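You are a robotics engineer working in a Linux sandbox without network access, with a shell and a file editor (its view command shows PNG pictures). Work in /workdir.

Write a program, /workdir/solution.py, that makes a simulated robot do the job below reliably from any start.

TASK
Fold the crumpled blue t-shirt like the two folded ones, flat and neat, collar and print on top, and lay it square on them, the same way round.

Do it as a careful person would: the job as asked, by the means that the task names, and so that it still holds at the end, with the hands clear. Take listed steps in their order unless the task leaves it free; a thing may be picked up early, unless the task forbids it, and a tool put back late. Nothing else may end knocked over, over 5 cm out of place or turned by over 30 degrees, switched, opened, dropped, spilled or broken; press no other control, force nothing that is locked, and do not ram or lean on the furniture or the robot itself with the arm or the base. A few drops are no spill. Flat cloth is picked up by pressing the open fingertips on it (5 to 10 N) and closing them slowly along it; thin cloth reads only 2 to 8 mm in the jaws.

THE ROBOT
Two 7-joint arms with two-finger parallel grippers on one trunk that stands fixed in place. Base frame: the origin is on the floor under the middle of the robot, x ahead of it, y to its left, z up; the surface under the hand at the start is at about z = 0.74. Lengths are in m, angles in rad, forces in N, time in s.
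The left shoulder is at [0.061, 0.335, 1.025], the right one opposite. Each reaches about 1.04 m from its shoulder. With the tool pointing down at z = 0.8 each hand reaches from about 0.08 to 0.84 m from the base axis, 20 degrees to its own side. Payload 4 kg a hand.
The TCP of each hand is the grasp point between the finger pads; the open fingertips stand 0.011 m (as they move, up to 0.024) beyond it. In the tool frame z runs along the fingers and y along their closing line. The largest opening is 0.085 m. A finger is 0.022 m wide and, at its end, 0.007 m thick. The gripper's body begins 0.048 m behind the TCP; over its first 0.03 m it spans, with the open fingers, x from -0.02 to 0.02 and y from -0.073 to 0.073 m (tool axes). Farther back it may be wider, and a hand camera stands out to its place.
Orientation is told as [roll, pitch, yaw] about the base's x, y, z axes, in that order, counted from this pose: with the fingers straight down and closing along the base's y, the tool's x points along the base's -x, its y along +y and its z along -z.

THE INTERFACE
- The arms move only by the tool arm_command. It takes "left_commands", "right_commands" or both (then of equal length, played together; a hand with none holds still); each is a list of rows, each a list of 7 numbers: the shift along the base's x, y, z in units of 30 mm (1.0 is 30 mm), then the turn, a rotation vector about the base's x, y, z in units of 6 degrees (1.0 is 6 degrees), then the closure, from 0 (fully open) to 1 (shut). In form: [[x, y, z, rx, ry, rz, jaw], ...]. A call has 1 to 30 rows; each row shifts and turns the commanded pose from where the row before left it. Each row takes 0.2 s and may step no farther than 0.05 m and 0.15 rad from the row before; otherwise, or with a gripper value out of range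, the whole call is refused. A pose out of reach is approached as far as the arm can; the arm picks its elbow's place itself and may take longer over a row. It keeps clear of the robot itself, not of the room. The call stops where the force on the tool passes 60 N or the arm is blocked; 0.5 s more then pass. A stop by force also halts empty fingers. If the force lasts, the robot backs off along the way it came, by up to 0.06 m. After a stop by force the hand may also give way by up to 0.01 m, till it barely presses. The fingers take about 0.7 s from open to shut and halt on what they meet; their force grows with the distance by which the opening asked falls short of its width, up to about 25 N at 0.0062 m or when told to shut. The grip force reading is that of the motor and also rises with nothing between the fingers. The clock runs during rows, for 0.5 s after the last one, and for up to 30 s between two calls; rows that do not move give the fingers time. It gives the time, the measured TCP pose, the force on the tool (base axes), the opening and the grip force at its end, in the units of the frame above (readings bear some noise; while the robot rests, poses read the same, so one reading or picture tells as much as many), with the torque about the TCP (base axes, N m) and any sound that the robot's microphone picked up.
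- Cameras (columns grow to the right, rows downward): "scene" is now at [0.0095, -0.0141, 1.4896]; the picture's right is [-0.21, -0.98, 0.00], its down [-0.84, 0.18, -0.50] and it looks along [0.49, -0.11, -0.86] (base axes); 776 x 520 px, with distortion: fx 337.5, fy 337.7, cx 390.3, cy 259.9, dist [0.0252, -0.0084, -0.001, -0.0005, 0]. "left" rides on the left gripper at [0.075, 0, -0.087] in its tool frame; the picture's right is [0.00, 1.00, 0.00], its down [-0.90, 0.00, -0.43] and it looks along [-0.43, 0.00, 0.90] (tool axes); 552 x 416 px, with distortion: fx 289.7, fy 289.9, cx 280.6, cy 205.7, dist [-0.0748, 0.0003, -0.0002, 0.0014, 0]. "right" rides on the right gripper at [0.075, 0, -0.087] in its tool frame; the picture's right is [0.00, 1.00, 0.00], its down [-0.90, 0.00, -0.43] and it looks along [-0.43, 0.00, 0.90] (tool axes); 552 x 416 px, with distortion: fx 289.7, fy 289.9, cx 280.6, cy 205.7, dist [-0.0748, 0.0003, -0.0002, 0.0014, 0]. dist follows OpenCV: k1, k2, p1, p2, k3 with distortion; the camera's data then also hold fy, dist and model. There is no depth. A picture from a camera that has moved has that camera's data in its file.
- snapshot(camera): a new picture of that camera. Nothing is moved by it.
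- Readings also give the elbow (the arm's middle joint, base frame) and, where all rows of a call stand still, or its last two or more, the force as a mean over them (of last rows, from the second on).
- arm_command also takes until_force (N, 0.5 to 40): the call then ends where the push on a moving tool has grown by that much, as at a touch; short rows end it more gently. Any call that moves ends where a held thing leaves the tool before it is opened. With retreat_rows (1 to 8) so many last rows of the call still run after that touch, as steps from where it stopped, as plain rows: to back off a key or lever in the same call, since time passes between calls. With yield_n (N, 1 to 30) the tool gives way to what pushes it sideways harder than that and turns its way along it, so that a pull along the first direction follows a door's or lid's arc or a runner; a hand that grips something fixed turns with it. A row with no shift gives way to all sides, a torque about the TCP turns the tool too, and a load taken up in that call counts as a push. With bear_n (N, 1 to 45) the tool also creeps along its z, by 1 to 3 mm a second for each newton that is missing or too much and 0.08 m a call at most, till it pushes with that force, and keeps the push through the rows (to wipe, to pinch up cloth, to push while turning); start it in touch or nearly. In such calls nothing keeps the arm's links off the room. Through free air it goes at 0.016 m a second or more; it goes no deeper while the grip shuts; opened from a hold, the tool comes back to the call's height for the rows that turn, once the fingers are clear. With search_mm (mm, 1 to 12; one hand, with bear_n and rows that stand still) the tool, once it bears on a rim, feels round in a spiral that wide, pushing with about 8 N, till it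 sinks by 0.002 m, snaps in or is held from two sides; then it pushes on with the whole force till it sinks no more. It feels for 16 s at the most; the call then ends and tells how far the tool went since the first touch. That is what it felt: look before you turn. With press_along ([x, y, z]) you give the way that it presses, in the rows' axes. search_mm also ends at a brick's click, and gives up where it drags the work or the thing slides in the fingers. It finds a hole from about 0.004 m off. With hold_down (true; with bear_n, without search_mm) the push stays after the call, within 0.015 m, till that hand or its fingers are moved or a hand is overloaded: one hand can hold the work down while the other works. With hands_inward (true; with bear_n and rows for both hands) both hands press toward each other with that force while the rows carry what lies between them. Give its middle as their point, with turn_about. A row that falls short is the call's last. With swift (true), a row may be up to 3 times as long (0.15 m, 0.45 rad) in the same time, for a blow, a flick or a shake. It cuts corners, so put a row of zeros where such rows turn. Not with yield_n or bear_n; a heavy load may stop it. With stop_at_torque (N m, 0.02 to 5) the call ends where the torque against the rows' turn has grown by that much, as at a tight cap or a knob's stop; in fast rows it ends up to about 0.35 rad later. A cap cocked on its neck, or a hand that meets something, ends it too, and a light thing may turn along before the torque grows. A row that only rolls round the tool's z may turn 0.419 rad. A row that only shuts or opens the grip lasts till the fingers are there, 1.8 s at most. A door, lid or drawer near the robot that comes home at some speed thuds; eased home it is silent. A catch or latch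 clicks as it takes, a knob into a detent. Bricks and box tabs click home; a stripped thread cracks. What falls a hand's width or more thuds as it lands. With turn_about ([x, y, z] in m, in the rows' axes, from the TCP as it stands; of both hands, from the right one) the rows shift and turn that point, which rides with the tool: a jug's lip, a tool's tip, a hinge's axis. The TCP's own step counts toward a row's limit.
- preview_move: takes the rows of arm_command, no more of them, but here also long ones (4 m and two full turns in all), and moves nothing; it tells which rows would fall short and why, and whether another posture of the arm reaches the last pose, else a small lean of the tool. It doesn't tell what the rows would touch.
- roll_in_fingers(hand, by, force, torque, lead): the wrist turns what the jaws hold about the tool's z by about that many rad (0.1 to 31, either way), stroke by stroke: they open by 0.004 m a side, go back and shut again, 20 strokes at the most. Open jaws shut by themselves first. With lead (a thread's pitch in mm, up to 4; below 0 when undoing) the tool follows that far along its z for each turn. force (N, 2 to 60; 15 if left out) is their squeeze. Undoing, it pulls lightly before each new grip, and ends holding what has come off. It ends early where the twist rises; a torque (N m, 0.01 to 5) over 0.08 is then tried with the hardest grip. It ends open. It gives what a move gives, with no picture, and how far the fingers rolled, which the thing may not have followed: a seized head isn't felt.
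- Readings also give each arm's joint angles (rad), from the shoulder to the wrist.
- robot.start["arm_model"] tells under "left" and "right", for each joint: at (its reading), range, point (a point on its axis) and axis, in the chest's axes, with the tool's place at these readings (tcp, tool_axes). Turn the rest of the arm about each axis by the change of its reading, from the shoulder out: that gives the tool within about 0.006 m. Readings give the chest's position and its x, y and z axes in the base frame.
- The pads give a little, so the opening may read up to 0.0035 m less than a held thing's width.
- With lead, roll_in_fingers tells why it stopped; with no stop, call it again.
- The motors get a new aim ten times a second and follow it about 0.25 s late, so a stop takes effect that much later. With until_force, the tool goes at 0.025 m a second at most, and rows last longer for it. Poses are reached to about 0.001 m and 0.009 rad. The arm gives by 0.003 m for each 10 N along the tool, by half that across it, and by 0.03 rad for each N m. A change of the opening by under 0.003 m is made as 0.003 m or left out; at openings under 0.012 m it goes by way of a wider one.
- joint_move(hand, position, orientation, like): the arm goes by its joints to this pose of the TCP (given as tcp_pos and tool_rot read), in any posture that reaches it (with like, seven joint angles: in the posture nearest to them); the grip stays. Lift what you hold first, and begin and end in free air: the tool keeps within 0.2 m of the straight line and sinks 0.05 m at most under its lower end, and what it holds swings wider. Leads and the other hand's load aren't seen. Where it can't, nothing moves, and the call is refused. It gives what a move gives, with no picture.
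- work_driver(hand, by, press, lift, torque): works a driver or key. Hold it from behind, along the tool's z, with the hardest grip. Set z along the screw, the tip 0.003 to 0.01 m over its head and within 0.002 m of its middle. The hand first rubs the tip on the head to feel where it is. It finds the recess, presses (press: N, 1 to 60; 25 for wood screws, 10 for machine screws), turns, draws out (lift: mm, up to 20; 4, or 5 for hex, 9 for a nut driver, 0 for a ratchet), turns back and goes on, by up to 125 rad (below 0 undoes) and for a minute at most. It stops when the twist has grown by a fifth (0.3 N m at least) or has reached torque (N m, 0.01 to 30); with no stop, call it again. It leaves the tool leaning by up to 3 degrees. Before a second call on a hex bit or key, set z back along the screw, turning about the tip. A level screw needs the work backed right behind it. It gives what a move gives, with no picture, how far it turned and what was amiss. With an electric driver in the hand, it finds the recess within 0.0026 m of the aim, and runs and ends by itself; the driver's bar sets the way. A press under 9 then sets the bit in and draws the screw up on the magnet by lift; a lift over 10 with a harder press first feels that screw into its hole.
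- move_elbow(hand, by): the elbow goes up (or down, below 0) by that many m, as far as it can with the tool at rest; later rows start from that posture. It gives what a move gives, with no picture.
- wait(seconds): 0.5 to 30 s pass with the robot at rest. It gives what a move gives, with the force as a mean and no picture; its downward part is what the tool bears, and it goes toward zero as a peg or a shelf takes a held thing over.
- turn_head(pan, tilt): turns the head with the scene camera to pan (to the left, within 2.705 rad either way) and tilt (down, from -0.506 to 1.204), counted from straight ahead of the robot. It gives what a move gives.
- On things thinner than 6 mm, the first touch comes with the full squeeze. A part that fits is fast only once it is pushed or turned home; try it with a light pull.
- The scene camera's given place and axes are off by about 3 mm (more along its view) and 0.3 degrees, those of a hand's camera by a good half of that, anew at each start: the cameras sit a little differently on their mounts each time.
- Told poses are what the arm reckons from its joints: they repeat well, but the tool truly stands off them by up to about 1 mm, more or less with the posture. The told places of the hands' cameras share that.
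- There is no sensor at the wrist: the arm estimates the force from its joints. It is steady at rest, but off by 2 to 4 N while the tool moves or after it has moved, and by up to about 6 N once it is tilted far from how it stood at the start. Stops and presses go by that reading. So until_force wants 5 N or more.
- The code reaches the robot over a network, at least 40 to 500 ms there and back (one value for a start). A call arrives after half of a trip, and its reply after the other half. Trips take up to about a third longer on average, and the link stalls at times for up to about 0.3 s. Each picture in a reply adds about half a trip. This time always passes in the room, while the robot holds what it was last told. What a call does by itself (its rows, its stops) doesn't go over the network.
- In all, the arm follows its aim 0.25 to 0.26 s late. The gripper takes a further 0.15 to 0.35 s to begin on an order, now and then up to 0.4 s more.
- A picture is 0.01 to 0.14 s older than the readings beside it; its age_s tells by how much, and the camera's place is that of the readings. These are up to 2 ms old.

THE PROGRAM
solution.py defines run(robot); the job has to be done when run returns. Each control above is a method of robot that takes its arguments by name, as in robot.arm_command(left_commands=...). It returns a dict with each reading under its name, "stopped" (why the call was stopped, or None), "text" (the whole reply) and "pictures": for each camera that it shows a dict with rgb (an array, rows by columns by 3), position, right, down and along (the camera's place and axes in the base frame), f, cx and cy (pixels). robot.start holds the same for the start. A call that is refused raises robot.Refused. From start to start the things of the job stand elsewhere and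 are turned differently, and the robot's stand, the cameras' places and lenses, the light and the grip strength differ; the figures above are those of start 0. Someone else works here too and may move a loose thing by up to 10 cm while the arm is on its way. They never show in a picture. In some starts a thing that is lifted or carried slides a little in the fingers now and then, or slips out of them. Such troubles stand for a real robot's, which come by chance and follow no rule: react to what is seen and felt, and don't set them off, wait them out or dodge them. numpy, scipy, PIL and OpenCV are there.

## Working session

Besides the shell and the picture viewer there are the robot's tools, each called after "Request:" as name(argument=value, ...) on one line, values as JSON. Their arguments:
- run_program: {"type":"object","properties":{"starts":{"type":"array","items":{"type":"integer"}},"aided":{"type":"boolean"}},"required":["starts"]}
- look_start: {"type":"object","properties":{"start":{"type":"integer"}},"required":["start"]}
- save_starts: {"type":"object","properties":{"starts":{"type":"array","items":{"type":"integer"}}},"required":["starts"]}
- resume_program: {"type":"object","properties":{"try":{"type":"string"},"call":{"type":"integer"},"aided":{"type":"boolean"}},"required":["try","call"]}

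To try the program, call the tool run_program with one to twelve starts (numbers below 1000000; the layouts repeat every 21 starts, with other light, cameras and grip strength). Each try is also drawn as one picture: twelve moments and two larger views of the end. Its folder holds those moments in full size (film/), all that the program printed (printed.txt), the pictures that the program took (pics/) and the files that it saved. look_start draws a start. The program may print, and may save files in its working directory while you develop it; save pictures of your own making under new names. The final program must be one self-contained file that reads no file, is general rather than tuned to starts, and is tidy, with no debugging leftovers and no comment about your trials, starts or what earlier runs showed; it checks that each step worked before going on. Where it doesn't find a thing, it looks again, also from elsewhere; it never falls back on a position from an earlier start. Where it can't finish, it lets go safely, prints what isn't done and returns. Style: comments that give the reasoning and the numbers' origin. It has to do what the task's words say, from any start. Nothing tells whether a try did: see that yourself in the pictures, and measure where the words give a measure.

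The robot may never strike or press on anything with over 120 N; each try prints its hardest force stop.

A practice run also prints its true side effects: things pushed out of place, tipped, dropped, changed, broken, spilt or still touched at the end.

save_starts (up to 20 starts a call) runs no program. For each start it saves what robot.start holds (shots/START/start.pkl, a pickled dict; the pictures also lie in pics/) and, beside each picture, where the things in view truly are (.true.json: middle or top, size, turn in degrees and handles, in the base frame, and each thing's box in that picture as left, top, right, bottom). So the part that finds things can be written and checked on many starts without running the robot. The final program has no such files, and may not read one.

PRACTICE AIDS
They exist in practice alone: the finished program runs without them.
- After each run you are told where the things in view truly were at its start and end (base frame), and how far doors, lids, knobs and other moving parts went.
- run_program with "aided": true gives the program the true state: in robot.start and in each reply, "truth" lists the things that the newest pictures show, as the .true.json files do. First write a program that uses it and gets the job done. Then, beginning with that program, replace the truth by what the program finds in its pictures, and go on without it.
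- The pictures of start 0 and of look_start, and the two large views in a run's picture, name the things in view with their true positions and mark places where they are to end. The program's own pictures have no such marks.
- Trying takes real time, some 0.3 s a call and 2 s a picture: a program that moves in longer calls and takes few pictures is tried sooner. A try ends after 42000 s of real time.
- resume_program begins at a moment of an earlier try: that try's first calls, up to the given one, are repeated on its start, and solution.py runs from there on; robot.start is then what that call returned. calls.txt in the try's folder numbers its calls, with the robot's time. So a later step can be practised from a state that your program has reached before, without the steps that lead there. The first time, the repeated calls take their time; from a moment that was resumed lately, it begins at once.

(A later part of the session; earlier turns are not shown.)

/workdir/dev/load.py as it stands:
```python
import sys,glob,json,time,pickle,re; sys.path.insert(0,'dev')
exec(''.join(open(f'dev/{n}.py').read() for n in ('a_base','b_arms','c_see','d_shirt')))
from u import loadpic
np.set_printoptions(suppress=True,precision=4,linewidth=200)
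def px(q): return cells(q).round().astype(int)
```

```bash
cd /workdir; cat dev/e_job.py
```

```text
# ---------------------------------------------------------------- the job

PARK = {"left": np.array([0.66, 0.12, 1.04]), "right": np.array([0.66, -0.40, 1.02])}
PARK_STANCE = [0.35, 0, 0]
PARK_JOINTS = {"left": [0.2, 0.5, 0.1, 1.2, 0, 1.1, -0.3], "right": [-0.15, 0.45, 0, 1.35, 0, 1.0, 0.15]}
PINCH_GAP = 0.04
INSET = 0.015
MIDDLE_Y = -0.21
TABLE_DEPTH = 0.70
HEAD_POSES = ((-0.2, 0.85), (0.15, 1.05), (-0.5, 1.05), (-0.1, 0.6))
HAND_CAMERA = np.array([0.075, 0, -0.087 - TIP])
ROUNDS = 9


class Setback(Exception):
    """A step did not come out as it should."""


class GiveUp(Exception):
    """The job cannot be finished."""


class Job:
    def __init__(self, robot):
        self.robot, self.arms = robot, Arms(robot)
        self.pile = self.front = self.far = self.head = self.picture = self.view = None
        self.stacked = False

    # ------------------------------------------------------------ looking

    def snapshot(self, head=HEAD_POSES[0]):
        if head != self.head:
            self.robot.turn_head(pan=head[0], tilt=head[1])
        self.head, self.picture = head, self.robot.snapshot(camera="scene")["pictures"]["scene"]
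        return self.picture

    def search(self, find, fresh=True):
        """What find makes of a picture. If that is None, it is tried with the head turned elsewhere."""
        found = None if fresh else find(self.picture)
        for head in HEAD_POSES:
            if found is None:
                found = find(self.snapshot(head))
        return found

    def survey(self):
        for hand in ("right", "left"):
            self.arms.swing_to(hand, PARK[hand], PARK_STANCE, PARK_JOINTS[hand])
        self.pile = self.search(find_pile)
        if self.pile is None:
            raise GiveUp("the pile of folded shirts is not in sight")
        self.front = self.search(lambda picture: front_edge(picture, self.pile.origin[0]), fresh=False)
        if self.front is None:
            raise GiveUp("the table's front edge is not in sight")
        self.arms.wall = self.front + TABLE_DEPTH
        self.far = min(self.arms.wall - 0.07, 0.98)
        print("pile", self.pile.origin, np.degrees(self.pile.angle), "front", self.front)  #DEV

    def follow_pile(self, picture):
        """Takes note if the pile was moved, which may be by 0.1 m."""
        pile = find_pile(picture, dist(GRID, self.pile.origin) < 0.17)
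        print("pile now", pile and (pile.origin, np.degrees(pile.angle)))  #DEV
        if pile and dist(pile.origin, self.pile.origin) > 0.01:
            self.pile = pile
        return pile

    def find_shirt(self, picture, height=0.005):
        self.view = View(picture, height)
        corners = self.pile.world(rectangle(FOLDED_LENGTH + 0.02, FOLDED_WIDTH + 0.03))
        box = np.vstack([corners, seen_on_table(picture, [above(c, PILE_HEIGHT) for c in corners])])
        hidden = region(cv2.convexHull(box.astype("f4"))[:, 0])
        parts = pieces(self.view.cloth & ~hidden & (GRID[..., 1] > -0.53), 0.004)
        return Outline(parts[0]) if parts else None

    def look(self):
        shirt = self.search(self.find_shirt)
        if shirt is None:
            raise Setback("the shirt is not in sight")
        return shirt

    # ------------------------------------------------------------ gripping

    def within_reach(self, point):
        return self.front + 0.01 < point[0] < self.far + 0.01 and point[1] > -0.49

    def holding(self):
        return [h for h in HANDS if self.arms.pose[h][6] == 0 and self.arms.opening(h) > 0.0008]

    def play(self, hands=()):
        done = self.arms.run()
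        if not done:
            raise Setback("a move was cut short")
        if not set(hands) <= set(self.holding()):
            raise Setback("the cloth is not in the fingers")

    def pinch(self, spots, facings, free=False, gap=PINCH_GAP, ridge=0.0058, floor=0.0):
        arms = self.arms
        stances = choose_stances(arms.last(), {h: above(spots[h], floor) for h in spots}, facings, arms.wall, True, free)

        def step(height, **how):
            arms.to({h: above(spots[h], floor + height + 0.010 * np.sin(dist(stances[h][:2], 0))) for h in spots},
                    stances=stances, **how)

        step(0.06, speed=0.6, opening=gap)
        for height in (0.011, -0.002, -0.003):
            step(height, rows=1)
        for opening, height in zip(np.linspace(gap, 0.013, 4)[1:], (-0.001, -0.003, -0.001)):
            step(height, rows=1, opening=opening)
        for opening in (0.0, ridge, 0.0):
            arms.by(spots, 0, rows=1, opening=opening)
        self.play(spots)

    def pinch_corners(self, corners):
        self.pinch({h: c.point + INSET * c.inward for h, c in corners.items()},
                   {h: heading(c.inward) for h, c in corners.items()}, free=True)

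    def let_go(self, hands, away=(0, 0), gap=PINCH_GAP, rise=0.06):
        self.arms.by(hands, 0, rows=1, opening=gap)
        self.arms.by(hands, np.r_[away, 0.03], rows=1)
        self.arms.by(hands, [0, 0, rise], rows=1)

    def put_down(self, hands):
        arms = self.arms
        if hands:
            arms.to({h: above(arms.tip(h), min(arms.tip(h)[2] - TABLE, 0.025)) for h in hands})
            self.let_go(hands)

    def park(self, hands=HANDS):
        """Ends the queued moves with the hands out of the view, and unwinds an arm that needs it."""
        arms = self.arms
        arms.to({h: PARK[h] for h in hands}, 0.6, stances={h: PARK_STANCE for h in hands})
        there = arms.run()
        if not there:
            arms.by(hands, [0, 0, 0.1], opening=PINCH_GAP)
            arms.run()
        for hand in hands:
            if not there or np.abs(np.subtract(arms.reading[hand + "_joint angles"], PARK_JOINTS[hand])).max() > 1.2:
                arms.swing_to(hand, PARK[hand], PARK_STANCE, PARK_JOINTS[hand])

    def span(self):
        return dist(self.arms.tip("left"), self.arms.tip("right"))

    def carry(self, tips, **how):
        """Takes both hands to these points. They turn with the line between them, which stays taut."""
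        ends = [np.array([t[h] for h in HANDS]) for t in ({h: self.arms.tip(h) for h in HANDS}, tips)]
        lines = [left - right for left, right in ends]
        turn = wrap(heading(lines[1]) - heading(lines[0]))
        count = int(abs(turn) / 0.45) + 1
        for part in np.arange(1, count + 1) / count:
            middle = (1 - part) * ends[0].mean(0) + part * ends[1].mean(0)
            line = Rotation.from_rotvec([[0, 0, part * turn], [0, 0, (part - 1) * turn]]).apply(lines).T @ [1 - part, part]
            self.arms.to({"left": middle + line / 2, "right": middle - line / 2}, turn=turn / count, **how)

    def clear(self):
        """Lays down what the hands hold, in the middle of the table if it is aloft, and parks them."""
        arms = self.arms
        held = self.holding()
        tips = np.array([arms.tip(h) for h in held])
        if held and tips[:, 2].max() > TABLE + PILE_HEIGHT:
            for hand in set(HANDS) - set(held):
                arms.by([hand], [0, 0, 0.05], opening=PINCH_GAP)
                self.park([hand])
            middle = np.array([max(self.front + 0.3, 0.55), MIDDLE_Y])
            for at, height in ((tips.mean(0)[:2], 0.4), (middle, 0.4), (middle - [0.1, 0], 0.025)):
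                arms.to({h: above(at + (tip - tips.mean(0))[:2], height) for h, tip in zip(held, tips)})
        self.put_down(held)
        arms.by(HANDS, [0, 0, 0.05], opening=PINCH_GAP)
        self.park()

    # ------------------------------------------------------------ spreading

    def take_ends(self, shirt):
        arms = self.arms
        if dist(arms.tip("left"), PARK["left"]) > 0.02:
            self.park()
        corners = shirt.corners(widest=3)
        badge = find_print(self.view, shirt.mask)
        collar = [badge.world((COLLAR[0] - WHEEL_U, v)) for v in (-COLLAR[1], COLLAR[1])] if badge else np.zeros((1, 2))
        tip = min(corners, key=lambda c: c.angle - 1.5 * (dist(collar, c.point).min() < 0.03)
                  + 5 * (not self.within_reach(c.point)) + 10 * max(dist(c.point, SHOULDER_AT["right"][:2]) - 0.83, 0))
        self.pinch({"right": tip.point + INSET * tip.inward}, {"right": 0.0}, free=True)
        x = max(self.front + 0.17, 0.48)
        arms.by(["right"], [0, 0, 0.1])
        arms.to({"right": (x, -0.03, TABLE + 0.51)}, 0.4, turn=-arms.last()["right"][5])
        arms.by(["right"], [0, -0.01, -0.01], rows=1)
        arms.to({"right": (x, -0.12, TABLE + 0.40)}, 0.4)
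        arms.to({"right": (x, -0.41, TABLE + 0.16)}, 0.4)
        self.play(["right"])
        cloth = self.look().points
        end = cloth[np.argmax(cloth[:, 1])]
        inward = unit(cloth[dist(cloth, end) < 0.03].mean(0) - end)
        self.pinch({"left": end + INSET * inward}, {"left": 0.0}, free=True)

    def stretch_and_lay(self):
        def hold(ahead, height, span, **how):
            x = min(max(self.front + 0.05, 0.42) + ahead, self.far)
            self.carry({"left": above((x, MIDDLE_Y + span / 2), height), "right": above((x, MIDDLE_Y - span / 2), height)}, **how)

        hold(0, 0.42, min(self.span() + 0.01, 0.5), speed=0.35)
        self.play(HANDS)
        hold(0, 0.42, 0.54, speed=0.05)
        self.arms.run(until_force=5)
        self.play(HANDS)
        span = self.span() - 0.015
        print("span", span)  #DEV
        drop = np.clip(0.79 - span, 0.3, 0.42)
        hold(0.01, drop, span)
        hold(drop + 0.03, 0.04, span)
        self.play(HANDS)

    def open_up(self, shirt):
        self.take_ends(shirt)
        self.stretch_and_lay()
        for hand in HANDS:
            shirt = self.look()
            if find_side(shirt, self.within_reach, 14):
                break
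            across = min(shirt.corners(), key=lambda c: c.point[0]).point[1] - MIDDLE_Y
            if abs(across) > 0.15:
                hand = "left" if across > 0 else "right"
            self.put_down([hand])
            self.play()
            self.pinch_corners({hand: min(self.look().corners(), key=lambda c: c.point[0])})
            self.stretch_and_lay()
        self.put_down(HANDS)
        self.play()

    def lay_by_side(self, shirt, hem, sleeve):
        hem_hand = "left" if hem.point[1] > sleeve.point[1] else "right"
        print_up = (self.view.ink & shirt.mask).sum() > 40
        self.pinch_corners({hem_hand: hem, other(hem_hand): sleeve})
        left, right = (self.arms.tip(h)[:2] for h in HANDS)
        outward = np.sign(leftward(left - right) @ (shirt.centre - right))
        way = outward if print_up else -outward
        print("side lay", way, "ink", (self.view.ink & shirt.mask).sum(), "span", self.span())  #DEV
        to_hem = 1 if hem_hand == "left" else -1

        def hold(x, height, tilt, **how):
            lag = 0.045 - 1.1 * tilt
            y = MIDDLE_Y - 0.115 * to_hem
            width = np.sqrt(0.307 ** 2 - lag ** 2 - tilt ** 2)
            self.carry({other(hem_hand): above((x, y), height),
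                        hem_hand: above((x - way * lag, y + to_hem * width), height - tilt)}, **how)

        near = max(self.front + 0.04, 0.31) if way < 0 else np.clip(self.front - 0.02, 0.35, 0.5)
        start, end = (near, min(near + 0.53, self.far - 0.01))[::int(way)]
        self.arms.by(HANDS, [0, 0, 0.1])
        if way > 0:
            hold(start + 0.04, 0.33, 0.02)
        hold(start, 0.5, 0.025)
        hold(start + 0.01 * way, 0.48, 0.025, rows=2)
        hold(end - 0.12 * way, 0.11, 0.02)
        hold(end, 0.015, 0)
        self.play(HANDS)
        self.let_go(HANDS)
        self.park()

    # ------------------------------------------------------------ folding

    def half_place(self):
        """Where the halved shirt is to lie: beside the pile, with its collar to the far right."""
        place = Frame((max(self.front + 0.11, 0.45), 0), -0.65)
        pile = self.pile.world(rectangle(FOLDED_LENGTH, FOLDED_WIDTH))
        shirt = place.world([(0, ARMPIT[1]), SLEEVE - (CREASE_U, 0)])
        return Frame(place.origin + [0, min(pile[:, 1].min() - shirt[:, 1].max() - 0.035, -0.04)], place.angle)

    def halve(self, ends):
        across = heading(ends[0] - ends[1])
        self.pinch(dict(zip(HANDS, ends)), dict.fromkeys(HANDS, across), free=True)
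        place = self.half_place()

        def hold(frame, u, height, width=0.146, **how):
            self.carry({h: above(frame.world((u, v)), height) for h, v in zip(HANDS, (width, -width))}, **how)

        hold(Frame(np.mean(ends, 0), across - np.pi / 2), 0, 0.2, dist(*ends) / 2)
        hold(place, 0.29, 0.27)
        hold(place, 0.28, 0.22, speed=0.2)
        hold(place, 0.22, 0.17, speed=0.2)
        lean = 0.4 * place.axes[0]
        hold(place, 0.04, 0.035, speed=0.2, lean=lean)
        hold(place, 0, 0.012, speed=0.15, lean=lean)
        self.play(HANDS)
        self.let_go(HANDS, -0.02 * place.axes[0], 0.03)
        self.park()

    def fold_onto_pile(self, half):
        hands = HANDS
        spots = {h: half.world((u, -FOLD_V)) for h, u in zip(HANDS, FOLD_ENDS)}
        for floor in (0, -0.001, -0.002):
            if floor:
                self.arms.by(hands, 0, rows=1, opening=0.05)
                self.arms.by(hands, [0, 0, 0.03], rows=1)
            self.pinch({h: spots[h] for h in hands}, dict.fromkeys(hands, half.angle),
                       gap=0.045 - 5 * floor, ridge=0.0075, floor=floor)
            hands = [h for h in hands if self.arms.opening(h) < 0.0038]
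            if not hands:
                break

        def hold(frame, back, height, **how):
            self.carry({h: above(frame.world((u, back - FOLD_V)), PILE_HEIGHT + height)
                        for h, u in zip(HANDS, np.add(FOLD_ENDS, (-0.003, 0.003)))}, **how)

        self.arms.by(HANDS, [0, 0, 0.05])
        hold(half, 0.06, 0.25)
        hold(half, 0.04, 0.37)
        self.play(HANDS)
        self.follow_pile(self.snapshot())
        top = Frame(self.pile.world((-FOLDED_LENGTH / 2, 0)), self.pile.angle)
        hold(top, 0, 0.37, speed=0.25)
        hold(top, 0.015, 0.35, rows=3)
        self.play(HANDS)
        self.snapshot()  #DEV
        lean = 0.3 * top.axes[1]
        hold(top, 0.205, 0.16, speed=0.2)
        hold(top, 0.15, 0.155, speed=0.15)
        hold(top, 0.03, 0.045, speed=0.2, lean=lean)
        hold(top, 0, 0.02, speed=0.15, lean=lean)
        self.play(HANDS)
        self.stacked = True
        self.let_go(HANDS, -0.02 * top.axes[1], 0.03, 0.04)
        self.arms.to({"left": above(top.world((0, -0.08)), 0.2), "right": above(top.world((0.15, -0.3)), 0.2)}, 0.5)

    def peek(self):
        """A picture of the pile from straight above, by the left hand's camera."""
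        arms, eye = self.arms, above(self.pile.origin, 0.4)
        wish = {"left": np.r_[eye, 0.3 * self.pile.axes[1], self.pile.angle + np.pi / 2, JAWS],
                "right": np.r_[PARK["right"], PARK_STANCE, JAWS]}
        stance = choose_stances(wish, {"left": eye - [0, 0, 0.125]}, {"left": wish["left"][5]}, arms.wall,
                                lean=wish["left"][3:5])["left"]
        arms.to({"left": eye - tool_rotation(stance).apply(HAND_CAMERA), "right": PARK["right"]}, 0.5,
                opening=JAWS, stances={"left": stance, "right": PARK_STANCE})
        self.play()
        return self.robot.snapshot(camera="left")["pictures"]["left"]

    def take_off_pile(self):
        self.pinch({"left": self.pile.world((0.03, 0))}, {"left": 0.0}, free=True, floor=PILE_HEIGHT + 0.003)
        self.stacked = False
        self.arms.by(["left"], [0, 0, 0.1])
        self.play(["left"])
        self.clear()

    def work(self):
        self.survey()
        tried, fresh = collections.Counter(), False
        for rounds_left in range(ROUNDS, 0, -1):
            try:
                if self.stacked:
                    square = lies_square(self.peek(), self.pile)
                    if square or rounds_left < 6:
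                        self.park()
                        self.snapshot()  #DEV
                        if square:
                            return
                        raise GiveUp("the shirt lies on the pile, but not square")
                    self.take_off_pile()
                    tried.clear()
                bare = self.follow_pile(self.snapshot()) if fresh else self.pile
                shirt, fresh = self.search(self.find_shirt, fresh=False), True
                if shirt is None:
                    if bare:
                        raise GiveUp("the shirt is not in sight")
                    self.take_off_pile()
                    continue
                half = tried["halve"] and tried["stack"] < 2 and find_half(self.view, shirt, 60)
                waist = tried["halve"] < 2 and find_waist(self.view, shirt, 10 + 6 * tried["lay"])
                side = tried["lay"] < 2 and find_side(shirt, self.within_reach, 20)
                if half:
                    tried["stack"] += 1
                    self.fold_onto_pile(half)
                elif waist:
                    tried["halve"] += 1
                    self.halve(waist)
                elif side:
                    tried["lay"] += 1
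                    self.lay_by_side(shirt, *side)
                else:
                    tried.clear()
                    self.open_up(shirt)
            except (Setback, self.robot.Refused) as trouble:
                print("Setback:", trouble)
                self.clear()
        raise GiveUp("the shirt could not be folded neatly")


def run(robot):
    job = Job(robot)
    try:
        job.work()
    except (GiveUp, robot.Refused) as reason:
        print("Not done:", reason)
        job.clear()
```

```bash
cd /workdir; cat dev/z_debug.py dev/log.sh dev/fin.py dev/mk.sh; sh dev/mk.sh dev/z_debug.py; python3 -c "import ast;ast.parse(open('solution.py').read())"; ls
```

```text
import os, sys, time
class Spy:
    def __init__(s, robot):
        s.r = robot; s.start = robot.start; s.Refused = robot.Refused; s.n = 0; s.t0 = time.time()
    def __getattr__(s, name):
        f = getattr(s.r, name)
        def call(**kw):
            fr = sys._getframe(1); names = []
            while fr and len(names) < 4: names.append(fr.f_code.co_name); fr = fr.f_back
            r = f(**kw); s.n += 1; s.last = r
            rows = max([len(kw.get(h + '_commands', [])) for h in HANDS])
            print(f"#{s.n} [{time.time()-s.t0:.0f}s t={r.get('time_s')}] {name} {'<'.join(n for n in names if n not in ('run','<module>'))} {rows or ''} {r.get('stopped') or ''}")
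            if name in ('arm_command', 'joint_move', 'wait'):
                for h in HANDS:
                    if name == 'arm_command' and h + '_commands' not in kw: continue
                    R = Rotation.from_euler('xyz', r[h + '_tool_rot']) * TOOL_DOWN; x, y, z = R.as_matrix().T
                    print('    ', h[0], (r[h + '_tcp_pos'] + TIP * z).round(4), f'face {np.arctan2(y[0], -y[1]):.2f} z {z[0]:.2f},{z[1]:.2f}', 'F', r[h + '_wrist_force'], 'o', r[h + '_opening'], r[h + '_grasp_force'], 'elb', np.round(r[h + '_elbow'], 2))
                for l in r['text'].split('\n'):
                    if 'reach' in l or 'sound' in l or 'left the' in l or 'short' in l: print('     !!', l[:300])
            if name == 'snapshot':
                for t in r.get('truth', []) or []:
                    if t.get('name') == 'blue t-shirt': print('     T', t.get('own_corners'), t.get('neck'), t.get('lies_open'), t.get('top_z'), 'box', t.get('corners'))
                    elif 'folded' in t.get('name', ''): print('     T pile', t.get('centre'), t.get('yaw'))
            return r
        return call
try: START = int(os.getcwd().split('start')[-1].split('_')[0])
except Exception: START = 0
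_run = run
def run(robot):
    np.set_printoptions(suppress=True, precision=3, linewidth=200)
    try: _run(Spy(robot))
    finally: print('\n'.join([' ' * 150] * 40))
# log.sh RUN : compact log
for d in runs/$1_start*; do echo "=== $d"; grep -v '^ *$' $d/printed.txt | grep -vE '^     T|snapshot|joint_move swing_to<survey|turn_head' | awk '/^     [lr] /{for(i=1;i<=NF;i++) if($i=="o"&&$(i+1)<0.015) printf " %s:%s/%s",$1,$(i+1),$(i+2); next} {printf "\n%s", substr($0,1,170)}' | sed 's/arm_command //; s/play<//; s/<work//; s/\[[0-9]*s t=/[/; s/the force on the tool changed.*as [a-z]*//'; echo; done
"""For each run folder: open shirt, strip, and the end on the pile (hand camera, scene camera), with the truth in the pile's frame."""
exec(open('dev/load.py').read())
import ast
def crop(p,frame,h,size,res,bright=True):
    n=(np.array(size)/res).astype(int); U,V=np.meshgrid((n[0]/2-np.arange(n[0]))*res,(n[1]/2-np.arange(n[1]))*res,indexing='ij')
    P=frame.world(np.stack([U,V],-1)); c,r=project(p,np.dstack([P,np.full(U.shape,TABLE+h)]))
    im=cv2.remap(p['rgb'],c.astype('f4'),r.astype('f4'),cv2.INTER_CUBIC)[:,:,::-1]
    g=max(np.percentile(im[...,0],80),1); return np.clip((im/g)**0.8*200,0,255).astype('u1').copy()
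rows=[]
for d in sorted(sum([glob.glob(f'runs/{a}*') for a in sys.argv[1:]],[])):
    txt=open(d+'/printed.txt').read(); pics=sorted(glob.glob(d+'/pics/*scene.png'))
    pile=find_pile(loadpic(pics[1][:-4]),GRID[...,1]>0.05)
    T=re.findall(r"T pile (\[.*?\]) (\S+)",txt); ims=[]
    if T:
        c,yaw=max([(ast.literal_eval(a),float(b)) for a,b in T[-2:]],key=lambda t:t[0][2]); true=Frame(c[:2],np.radians(yaw+90))
        m=re.findall(r"T (\[\[.*?\]\]) (\[.*?\]) (\S+) (\S+) box (.*)",txt)[-1]
        box=true.local(np.array(ast.literal_eval(m[4]))); own=np.array(ast.literal_eval(m[0]))
        print(d[5:],'seen pile',true.local(pile.origin).round(3),'top',m[3],'neck',true.local(np.array(ast.literal_eval(m[1]))).round(3),'box',box.round(3).tolist(),'own',np.c_[true.local(own),own[:,2]-0.782].round(3).tolist())
        pile=true
    flat=strip=None
    for f in pics[2:]:
        p=loadpic(f[:-4]); v=View(p,0.005); ps=pieces(v.cloth&(GRID[...,1]<0.1)&(GRID[...,1]>-0.53),0.03)
        if not ps: continue
        o=Outline(ps[0]); ext=np.ptp(o.points,axis=0)
        if o.area>0.112: flat=(p,o)
        if 0.06<o.area<0.1 and ext[0]>0.39 and ext[1]<0.33: strip=(p,o)
    ims.append(crop(flat[0],Frame(flat[1].centre,0),0.005,(0.56,0.56),0.0014) if flat else np.zeros((400,400,3),'u1'))
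    ims.append(crop(strip[0],Frame(strip[1].centre,np.arctan(np.polyfit(*strip[1].points.T,1)[0]*1.2)),0.01,(0.5,0.3),0.00125) if strip else np.zeros((400,240,3),'u1'))
    hand=sorted(glob.glob(d+'/pics/*left.png'))[-1]
    for f in (hand,pics[-1]):
        im=crop(loadpic(f[:-4]),pile,0.06,(0.32,0.32),0.0008)
        cv2.rectangle(im,(200-118,200-143),(200+118,200+143),(0,0,255),1); ims.append(im)
    row=np.hstack([cv2.resize(i,(i.shape[1]*400//i.shape[0],400)) for i in ims]); cv2.putText(row,d[5:],(4,14),0,0.5,(0,0,255)); rows.append(row)
W=max(r.shape[1] for r in rows); cv2.imwrite('dev/m.jpg',np.vstack([np.pad(r,((0,0),(0,W-r.shape[1]),(0,0))) for r in rows]),[1,88])
cd /workdir; cat dev/a_base.py dev/b_arms.py dev/c_see.py dev/d_shirt.py dev/e_job.py "$@" > solution.py
dev
pics
runs
shots
solution.py
start0
```

Request:
run_program(starts=[5,9,18,19], aided=true)

```text
start 5: the program ran to its end; ended at 237 s after 59 calls; force stops 0; side effects: none; picture: runs/017_start5/film.png
truly, at the start (base frame, m): blue t-shirt middle [0.681, -0.101, 0.765], its own corners (two of the hem, then the upper outer ends) [[0.62, -0.13, 0.742], [0.69, -0.124, 0.767], [0.628, -0.037, 0.741], [0.693, -0.18, 0.741]], the middle of its top edge [0.716, -0.006, 0.741], 20% lying open; folded blue t-shirt middle [0.685, 0.242, 0.771], turned -82.0 degrees; folded blue t-shirt middle [0.687, 0.239, 0.75], turned -84.0 degrees; hub axle middle [0.225, -0.58, 0.833], turned 180.0 degrees
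truly, at the end (base frame, m): blue t-shirt middle [0.67, -0.094, 0.748], its own corners (two of the hem, then the upper outer ends) [[0.841, -0.035, 0.742], [0.621, -0.233, 0.747], [0.576, -0.242, 0.741], [0.798, 0.015, 0.741]], the middle of its top edge [0.758, -0.169, 0.742], 51% lying open; folded blue t-shirt middle [0.685, 0.242, 0.771], turned -82.0 degrees; folded blue t-shirt middle [0.687, 0.239, 0.75], turned -84.0 degrees

start 9: the program ran to its end; ended at 233 s after 58 calls; force stops 0; side effects: none; picture: runs/017_start9/film.png
truly, at the start (base frame, m): blue t-shirt middle [0.516, -0.107, 0.765], its own corners (two of the hem, then the upper outer ends) [[0.454, -0.081, 0.742], [0.505, -0.129, 0.767], [0.527, -0.024, 0.741], [0.466, -0.169, 0.741]], the middle of its top edge [0.61, -0.068, 0.741], 21% lying open; folded blue t-shirt middle [0.442, 0.222, 0.771], turned -75.0 degrees; folded blue t-shirt middle [0.444, 0.22, 0.75], turned -78.0 degrees
truly, at the end (base frame, m): blue t-shirt middle [0.508, -0.108, 0.748], its own corners (two of the hem, then the upper outer ends) [[0.663, -0.023, 0.742], [0.498, -0.268, 0.741], [0.385, -0.252, 0.741], [0.636, 0.032, 0.741]], the middle of its top edge [0.594, -0.192, 0.742], 51% lying open; folded blue t-shirt middle [0.442, 0.222, 0.771], turned -75.0 degrees; folded blue t-shirt middle [0.444, 0.22, 0.75], turned -78.0 degrees

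start 18: the program ran to its end; ended at 260 s after 65 calls; force stops 0; side effects: none; picture: runs/017_start18/film.png
truly, at the start (base frame, m): blue t-shirt middle [0.357, -0.097, 0.765], its own corners (two of the hem, then the upper outer ends) [[0.293, -0.12, 0.742], [0.363, -0.121, 0.767], [0.31, -0.028, 0.741], [0.361, -0.177, 0.741]], the middle of its top edge [0.401, -0.006, 0.741], 21% lying open; folded blue t-shirt middle [0.398, 0.209, 0.771], turned -64.0 degrees; folded blue t-shirt middle [0.4, 0.198, 0.75], turned -66.0 degrees
truly, at the end (base frame, m): blue t-shirt middle [0.515, -0.139, 0.75], its own corners (two of the hem, then the upper outer ends) [[0.595, -0.068, 0.742], [0.47, -0.273, 0.753], [0.447, -0.272, 0.741], [0.672, 0.003, 0.751]], the middle of its top edge [0.606, -0.236, 0.742], 53% lying open; folded blue t-shirt middle [0.398, 0.209, 0.771], turned -64.0 degrees; folded blue t-shirt middle [0.4, 0.198, 0.75], turned -66.0 degrees

start 19: the program ran to its end; ended at 226 s after 58 calls; force stops 0; side effects: none; picture: runs/017_start19/film.png
truly, at the start (base frame, m): blue t-shirt middle [0.585, -0.103, 0.765], its own corners (two of the hem, then the upper outer ends) [[0.52, -0.123, 0.742], [0.59, -0.127, 0.767], [0.54, -0.032, 0.741], [0.586, -0.183, 0.741]], the middle of its top edge [0.632, -0.014, 0.741], 21% lying open; folded blue t-shirt middle [0.626, 0.205, 0.771], turned -118.0 degrees; folded blue t-shirt middle [0.619, 0.203, 0.75], turned -121.0 degrees
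truly, at the end (base frame, m): blue t-shirt middle [0.573, -0.14, 0.747], its own corners (two of the hem, then the upper outer ends) [[0.745, -0.078, 0.742], [0.561, -0.289, 0.748], [0.514, -0.291, 0.741], [0.689, -0.005, 0.741]], the middle of its top edge [0.663, -0.213, 0.742], 51% lying open; folded blue t-shirt middle [0.626, 0.205, 0.771], turned -118.0 degrees; folded blue t-shirt middle [0.619, 0.203, 0.75], turned -121.0 degrees
```

```bash
cd /workdir; sh dev/log.sh 017 | cut -c1-200 | grep -v "^pile now" | head -230
```

```text
=== runs/017_start18

pile [0.396 0.212] 25.561494430361094 front 0.19199999999999906
#5 [27.1] pinch<take_ends 14  r:0.0024/36.9
#6 [31.9] take_ends<open_up 16  r:0.0024/35.8
#8 [36.2] pinch<take_ends 12  l:0.0031/35.4
#9 [38.3] stretch_and_lay<open_up 7  l:0.0031/35.8 r:0.0024/36.3
#10 [40.6] stretch_and_lay<open_up 7 stopped in row 4 (left hand): ; the commanded pose now l l:0.0031/35.8 r:0.0024/35.8
span 0.4509741265432733
#11 [45.2] stretch_and_lay<open_up 14  l:0.0031/35.3 r:0.0024/36.2
#13 [47.7] open_up 4 
#15 [56.7] pinch<pinch_corners 12  l:0.0031/35.6 r:0.0031/35.6
side lay -1.0 ink 224 span 0.264330520937094
#16 [63.1] lay_by_side 26  l:0.0029/36.0 r:0.0031/35.7
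#17 [66.6] park<lay_by_side 7 
waist [array([ 0.653, -0.138]), array([ 0.382, -0.199])] -77.3 seen [ 0.278  0.003  0.002  0.073 -0.005  0.105] error 1.4 area 0.1359
#19 [75.8] pinch<halve 13  l:0.0031/36.0 r:0.0031/36.1
#20 [82.8] halve 23  l:0.0031/35.5 r:0.0031/36.1
#21 [86.0] park<halve 7 
half [ 0.431 -0.069] 323.1 seen [ 0.087  0.227 -0.01  -0.004  0.082  0.004  0.17  -0.159] error 6.4 area 0.0769
#23 [91.9] pinch<fold_onto_pile 28 
     !! left hand out of reach, approached as far as the arm can: row 12 (row 12: joint 7 at its end (1 is at the shoulder); short by 0.024 m and 0.314 rad)
Setback: a move was cut short
#24 [93.7] park<clear 29  l:0.0/27.4 r:0.0/27.5
     !! left hand out of reach, approached as far as the arm can: row 1 (row 1: joint 7 at its end (1 is at the shoulder); short by 0.037 m and 0.017 rad)
#25 [95.1] park<clear 2 
     !! left hand out of reach, approached as far as the arm can: row 1 (row 1: joint 7 at its end (1 is at the shoulder); short by 0.031 m and 0.0 rad)
#26 [103.9] joint_move swing_to<park<clear  
#27 [111.9] joint_move swing_to<park<clear  
half [ 0.431 -0.07 ] 323.1 seen [ 0.087  0.227 -0.01  -0.004  0.082  0.004  0.17  -0.158] error 6.5 area 0.0769
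#29 [117.1] pinch<fold_onto_pile 28 
     !! left hand out of reach, approached as far as the arm can: row 12 (row 12: joint 7 at its end (1 is at the shoulder); short by 0.022 m and 0.297 rad)
Setback: a move was cut short
#30 [118.9] park<clear 29  l:0.0/29.0 r:0.0/18.7
     !! left hand out of reach, approached as far as the arm can: row 1 (row 1: joint 7 at its end (1 is at the shoulder); short by 0.037 m and 0.017 rad)
#31 [120.5] park<clear 2 
     !! left hand out of reach, approached as far as the arm can: row 1 (row 1: joint 7 at its end (1 is at the shoulder); short by 0.031 m and 0.017 rad)
#32 [129.0] joint_move swing_to<park<clear  
#33 [137.1] joint_move swing_to<park<clear  
#35 [145.9] pinch<take_ends 12  r:0.0031/35.8
#36 [150.7] take_ends<open_up 16  r:0.0031/36.1
#38 [159.4] pinch<take_ends 13  l:0.0036/36.4
#39 [162.4] stretch_and_lay<open_up 7  l:0.0036/35.7 r:0.0031/36.1
#40 [164.1] stretch_and_lay<open_up 15 stopped in row 3 (left hand): ; the commanded pose no l:0.0036/35.6 r:0.0029/36.1
span 0.2859387673393318
#41 [167.4] stretch_and_lay<open_up 12  l:0.0036/36.1 r:0.0029/36.0
#43 [169.8] open_up 4 
#45 [178.9] pinch<pinch_corners 13  l:0.0031/36.0
#46 [182.5] stretch_and_lay<open_up 13  l:0.0029/35.7 r:0.0029/35.7
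#47 [184.4] stretch_and_lay<open_up 9 stopped in row 4 (left hand): ; the commanded pose now l:0.0029/35.6 r:0.0029/35.6
span 0.4115371967328215
#48 [188.2] stretch_and_lay<open_up 11  l:0.0029/35.9 r:0.0029/36.0
#50 [191.0] open_up 5 
#52 [200.6] pinch<pinch_corners 15  l:0.0031/35.3 r:0.0031/35.7
side lay 1.0 ink 0 span 0.30094845269107157
#53 [208.5] lay_by_side 28  l:0.0029/35.7 r:0.0029/35.4
#54 [211.9] park<lay_by_side 6 
waist [array([ 0.801, -0.194]), array([ 0.521, -0.156])] -97.7 seen [ 0.282  0.005  0.003  0.105 -0.009 -0.014] error 4.8 area 0.1253
#56 [221.5] pinch<halve 13  l:0.0019/36.3 r:0.0031/35.9
#57 [228.8] halve 26  l:0.0017/35.4 r:0.0031/35.5
#58 [232.4] park<halve 7 
half [ 0.418 -0.082] 324.0 seen [ 0.115  0.245 -0.026  0.007  0.097  0.008  0.167 -0.139] error 24.7 area 0.0775
#60 [238.6] pinch<fold_onto_pile 28 
     !! left hand out of reach, approached as far as the arm can: row 12 (row 12: joint 7 at its end (1 is at the shoulder); short by 0.024 m and 0.297 rad)
Setback: a move was cut short
#61 [240.4] park<clear 29  l:0.0/28.6 r:0.0/26.4
     !! left hand out of reach, approached as far as the arm can: row 1 (row 1: joint 7 at its end (1 is at the shoulder); short by 0.037 m and 0.017 rad)
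#62 [241.7] park<clear 2 
     !! left hand out of reach, approached as far as the arm can: row 1 (row 1: joint 7 at its end (1 is at the shoulder); short by 0.04 m and 0.0 rad)
#63 [250.0] joint_move swing_to<park<clear  
#64 [258.1] joint_move swing_to<park<clear  
Not done: the shirt could not be folded neatly
#65 [259.9] park<clear 2 
=== runs/017_start19

pile [0.625 0.205] -28.537556254361874 front 0.39399999999999924
#5 [28.1] pinch<take_ends 13  r:0.0016/44.8
#6 [32.8] take_ends<open_up 16  r:0.0016/44.2
#8 [41.5] pinch<take_ends 12  l:0.0028/45.1
#9 [44.4] stretch_and_lay<open_up 7  l:0.0024/45.1 r:0.0016/45.2
#10 [47.1] stretch_and_lay<open_up 6 stopped in row 6 (right hand): ; the commanded pose now  l:0.0028/44.9 r:0.0016/44.4
span 0.4898100846530853
#11 [50.2] stretch_and_lay<open_up 11  l:0.0028/44.7 r:0.0016/45.7
#13 [52.8] open_up 4 
#15 [61.7] pinch<pinch_corners 12  l:0.0028/45.0 r:0.0032/44.5
side lay -1.0 ink 133 span 0.2760275952353079
#16 [68.2] lay_by_side 27  l:0.0028/44.9 r:0.0032/45.0
#17 [70.9] park<lay_by_side 6 
waist [array([ 0.76 , -0.119]), array([ 0.494, -0.205])] -72.1 seen [ 0.279  0.002  0.003  0.07  -0.008  0.114] error 2.1 area 0.1332
#19 [80.2] pinch<halve 13  l:0.0024/44.7 r:0.0032/44.3
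#20 [86.3] halve 23  l:0.0024/44.8 r:0.0032/44.6
#21 [89.3] park<halve 7 
half [ 0.48  -0.079] 325.7 seen [ 0.093  0.232 -0.016 -0.006  0.098  0.005  0.157 -0.15 ] error 4.8 area 0.0757
#23 [93.9] pinch<fold_onto_pile 29 
     !! left hand out of reach, approached as far as the arm can: row 12 (row 12: joint 7 at its end (1 is at the shoulder); short by 0.015 m and 0.209 rad)
Setback: a move was cut short
#24 [95.7] park<clear 30  l:0.0/36.5 r:0.0/34.6
     !! left hand out of reach, approached as far as the arm can: row 1 (row 1: joint 7 at its end (1 is at the shoulder); short by 0.033 m and 0.017 rad)
#25 [97.1] park<clear 2 
     !! left hand out of reach, approached as far as the arm can: row 1 (row 1: joint 7 at its end (1 is at the shoulder); short by 0.041 m and 0.0 rad)
#26 [105.4] joint_move swing_to<park<clear  
#27 [113.4] joint_move swing_to<park<clear  
half [ 0.48  -0.079] 325.8 seen [ 0.093  0.232 -0.016 -0.005  0.098  0.005  0.157 -0.15 ] error 5.0 area 0.0757
#29 [117.9] pinch<fold_onto_pile 28 
     !! left hand out of reach, approached as far as the arm can: row 11 (row 11: joint 7 at its end (1 is at the shoulder); short by 0.006 m and 0.087 rad)
Setback: a move was cut short
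#30 [119.9] park<clear 30  l:0.0/33.3 r:0.0/35.8
     !! left hand out of reach, approached as far as the arm can: row 1 (row 1: joint 7 at its end (1 is at the shoulder); short by 0.031 m and 0.017 rad)
#31 [121.4] park<clear 2 
     !! left hand out of reach, approached as far as the arm can: row 1 (row 1: joint 7 at its end (1 is at the shoulder); short by 0.031 m and 0.0 rad)
#32 [129.7] joint_move swing_to<park<clear  
#33 [137.3] joint_move swing_to<park<clear  
#35 [142.1] pinch<take_ends 12  r:0.0024/44.8
#36 [146.9] take_ends<open_up 17  r:0.0024/45.3
#38 [151.4] pinch<take_ends 12  l:0.0028/45.2
#39 [154.5] stretch_and_lay<open_up 7  l:0.0028/45.1 r:0.0024/44.9
#40 [156.7] stretch_and_lay<open_up 8 stopped in row 4 (right hand): ; the commanded pose no l:0.0028/45.0 r:0.0024/45.1
span 0.434433269427247
#41 [160.0] stretch_and_lay<open_up 12  l:0.0028/44.8 r:0.0024/44.4
#43 [162.4] open_up 4 
#45 [171.5] pinch<pinch_corners 11  l:0.0024/45.0 r:0.0032/44.6
side lay -1.0 ink 187 span 0.32715550404234833
#46 [178.2] lay_by_side 27  l:0.0024/45.1 r:0.0032/44.9
#47 [181.5] park<lay_by_side 6 
waist [array([ 0.777, -0.131]), array([ 0.496, -0.201])] -76.2 seen [ 0.29   0.002  0.003  0.078 -0.001 -0.026] error 0.5 area 0.1385
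#49 [190.7] pinch<halve 13  l:0.0028/44.9 r:0.0032/45.5
#50 [197.4] halve 23  l:0.0024/44.6 r:0.0032/44.7
#51 [200.2] park<halve 7 
half [ 0.487 -0.083] 325.2 seen [ 0.086  0.228 -0.006  0.     0.096  0.003  0.166 -0.158] error 2.1 area 0.0768
#53 [205.0] pinch<fold_onto_pile 28 
     !! left hand out of reach, approached as far as the arm can: row 11 (row 11: joint 7 at its end (1 is at the shoulder); short by 0.007 m and 0.105 rad)
Setback: a move was cut short
#54 [206.8] park<clear 30  l:0.0/36.0 r:0.0/34.5
     !! left hand out of reach, approached as far as the arm can: row 1 (row 1: joint 7 at its end (1 is at the shoulder); short by 0.036 m and 0.017 rad)
#55 [208.2] park<clear 2 
     !! left hand out of reach, approached as far as the arm can: row 1 (row 1: joint 7 at its end (1 is at the shoulder); short by 0.021 m and 0.0 rad)
#56 [216.6] joint_move swing_to<park<clear  
#57 [224.2] joint_move swing_to<park<clear  
Not done: the shirt could not be folded neatly
#58 [226.0] park<clear 2 
=== runs/017_start5

pile [0.683 0.245] 7.483352881691174 front 0.49599999999999933
#5 [26.8] pinch<take_ends 13  r:0.0021/28.4
#6 [31.4] take_ends<open_up 16  r:0.0021/27.7
#8 [39.9] pinch<take_ends 12  l:0.0025/28.2
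#9 [42.7] stretch_and_lay<open_up 7  l:0.0025/27.8 r:0.0021/27.6
#10 [45.6] stretch_and_lay<open_up 7 stopped in row 7 (right hand): ; the commanded pose now  l:0.0025/27.7 r:0.0025/27.7
span 0.49443533620604063
#11 [48.8] stretch_and_lay<open_up 11  l:0.0025/27.7 r:0.0021/27.9
#13 [51.1] open_up 4 
#15 [59.9] pinch<pinch_corners 12  l:0.0025/27.7 r:0.0036/27.9
side lay -1.0 ink 57 span 0.25395623507912685
#16 [65.8] lay_by_side 25  l:0.0025/28.1 r:0.0036/28.0
#17 [68.2] park<lay_by_side 6 
waist [array([ 0.848, -0.107]), array([ 0.596, -0.202])] -69.3 seen [ 0.269  0.004  0.004  0.094 -0.006  0.05 ] error 2.5 area 0.1216
#19 [77.4] pinch<halve 13  l:0.0036/27.7 r:0.0036/27.6
#20 [83.3] halve 23  l:0.0032/27.5 r:0.0032/27.8
#21 [86.9] park<halve 7 
half [ 0.58  -0.021] 324.5 seen [ 0.114  0.24  -0.034  0.006  0.099  0.011  0.165 -0.139] error 26.5 area 0.0779
#23 [92.8] pinch<fold_onto_pile 28 
     !! left hand out of reach, approached as far as the arm can: row 12 (row 12: joint 7 at its end (1 is at the shoulder); short by 0.018 m and 0.297 rad)
Setback: a move was cut short
#24 [94.7] park<clear 30  l:0.0/20.4 r:0.0/20.3
     !! left hand out of reach, approached as far as the arm can: row 1 (row 1: joint 7 at its end (1 is at the shoulder); short by 0.013 m and 0.0 rad)
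#25 [96.1] park<clear 2 
     !! left hand out of reach, approached as far as the arm can: row 1 (row 1: joint 7 at its end (1 is at the shoulder); short by 0.041 m and 0.017 rad)
#26 [104.3] joint_move swing_to<park<clear  
#27 [113.0] joint_move swing_to<park<clear  
half [ 0.58  -0.021] 324.5 seen [ 0.114  0.241 -0.035  0.006  0.099  0.011  0.165 -0.137] error 27.5 area 0.0779
#29 [118.1] pinch<fold_onto_pile 28 
     !! left hand out of reach, approached as far as the arm can: row 12 (row 12: joint 7 at its end (1 is at the shoulder); short by 0.018 m and 0.297 rad)
Setback: a move was cut short
#30 [119.8] park<clear 30  l:0.0/22.4 r:0.0/22.8
     !! left hand out of reach, approached as far as the arm can: row 1 (row 1: joint 7 at its end (1 is at the shoulder); short by 0.035 m and 0.017 rad)
#31 [121.0] park<clear 2 
     !! left hand out of reach, approached as far as the arm can: row 1 (row 1: joint 7 at its end (1 is at the shoulder); short by 0.031 m and 0.017 rad)
#32 [129.3] joint_move swing_to<park<clear  
#33 [137.9] joint_move swing_to<park<clear  
#35 [143.0] pinch<take_ends 12  r:0.004/27.5
#36 [146.8] take_ends<open_up 16  r:0.0036/27.9
#38 [155.6] pinch<take_ends 12  l:0.0029/27.9
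#39 [157.7] stretch_and_lay<open_up 7  l:0.0029/28.1 r:0.0036/28.3
#40 [160.2] stretch_and_lay<open_up 9 stopped in row 5 (left hand): ; the commanded pose now l:0.0029/28.1 r:0.0036/27.8
span 0.4306002665898244
#41 [163.3] stretch_and_lay<open_up 11  l:0.0029/28.0 r:0.0036/28.1
#43 [165.8] open_up 5 
waist [array([ 0.835, -0.105]), array([ 0.848, -0.392])] 2.6 seen [ 0.288  0.004  0.007  0.121  0.007 -0.1  ] error 13.1 area 0.1137
#45 [175.3] pinch<pinch_corners 13  l:0.0029/27.6 r:0.0032/27.6
side lay -1.0 ink 161 span 0.30908914697382184
#46 [182.2] lay_by_side 29  l:0.0025/28.1 r:0.0032/28.2
#47 [185.9] park<lay_by_side 7 
waist [array([ 0.587, -0.226]), array([ 0.874, -0.282])] 79.0 seen [ 0.292  0.002  0.002  0.086 -0.001  0.036] error 0.4 area 0.1338
#49 [195.1] pinch<halve 13  l:0.0029/27.7 r:0.0036/27.6
#50 [203.4] halve 30  l:0.0029/28.3 r:0.0036/27.5
#51 [205.0] halve 4  l:0.0029/27.7 r:0.0036/27.6
#52 [209.8] park<halve 12 
half [ 0.596 -0.028] 320.4 seen [ 0.083  0.218 -0.003  0.002  0.101  0.004  0.173 -0.158] error 2.5 area 0.0738
#54 [215.8] pinch<fold_onto_pile 28 
     !! left hand out of reach, approached as far as the arm can: row 12 (row 12: joint 7 at its end (1 is at the shoulder); short by 0.016 m and 0.314 rad)
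Setback: a move was cut short
#55 [217.9] park<clear 30  l:0.0/22.0 r:0.0/22.8
     !! left hand out of reach, approached as far as the arm can: row 1 (row 1: joint 7 at its end (1 is at the shoulder); short by 0.013 m and 0.017 rad)
#56 [219.2] park<clear 2 
     !! left hand out of reach, approached as far as the arm can: row 1 (row 1: joint 7 at its end (1 is at the shoulder); short by 0.038 m and 0.017 rad)
#57 [227.5] joint_move swing_to<park<clear  
#58 [235.9] joint_move swing_to<park<clear  
Not done: the shirt could not be folded neatly
#59 [236.9] park<clear 2 
=== runs/017_start9

pile [0.448 0.227] 14.091127004133753 front 0.2479999999999991
#5 [26.9] pinch<take_ends 13  r:0.0023/38.0
#6 [31.5] take_ends<open_up 16  r:0.0023/37.5
#8 [36.0] pinch<take_ends 13  l:0.0023/37.8
#9 [39.1] stretch_and_lay<open_up 7  l:0.0023/37.6 r:0.0023/37.9
#10 [41.7] stretch_and_lay<open_up 7 stopped in row 6 (left hand): ; the commanded pose now l l:0.0023/37.9 r:0.0023/37.9
span 0.4794150823920779
#11 [45.1] stretch_and_lay<open_up 13  l:0.0023/38.7 r:0.0023/37.9
#13 [47.5] open_up 4 
#15 [56.5] pinch<pinch_corners 12  l:0.0023/37.8 r:0.0036/37.3
side lay -1.0 ink 108 span 0.27402062962564167
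#16 [62.9] lay_by_side 26  l:0.0023/37.4 r:0.0036/37.8
#17 [66.8] park<lay_by_side 7 
waist [array([ 0.638, -0.127]), array([ 0.369, -0.207])] -73.5 seen [ 0.28   0.002  0.004  0.074 -0.008  0.071] error 1.6 area 0.1286
#19 [76.0] pinch<halve 13  l:0.0029/37.7 r:0.0036/37.7
#20 [83.1] halve 23  l:0.0029/37.8 r:0.0036/37.5
#21 [85.9] park<halve 7 
half [ 0.432 -0.054] 322.9 seen [ 0.083  0.226 -0.012 -0.003  0.091  0.004  0.172 -0.153] error 4.1 area 0.0753
#23 [91.2] pinch<fold_onto_pile 28 
```

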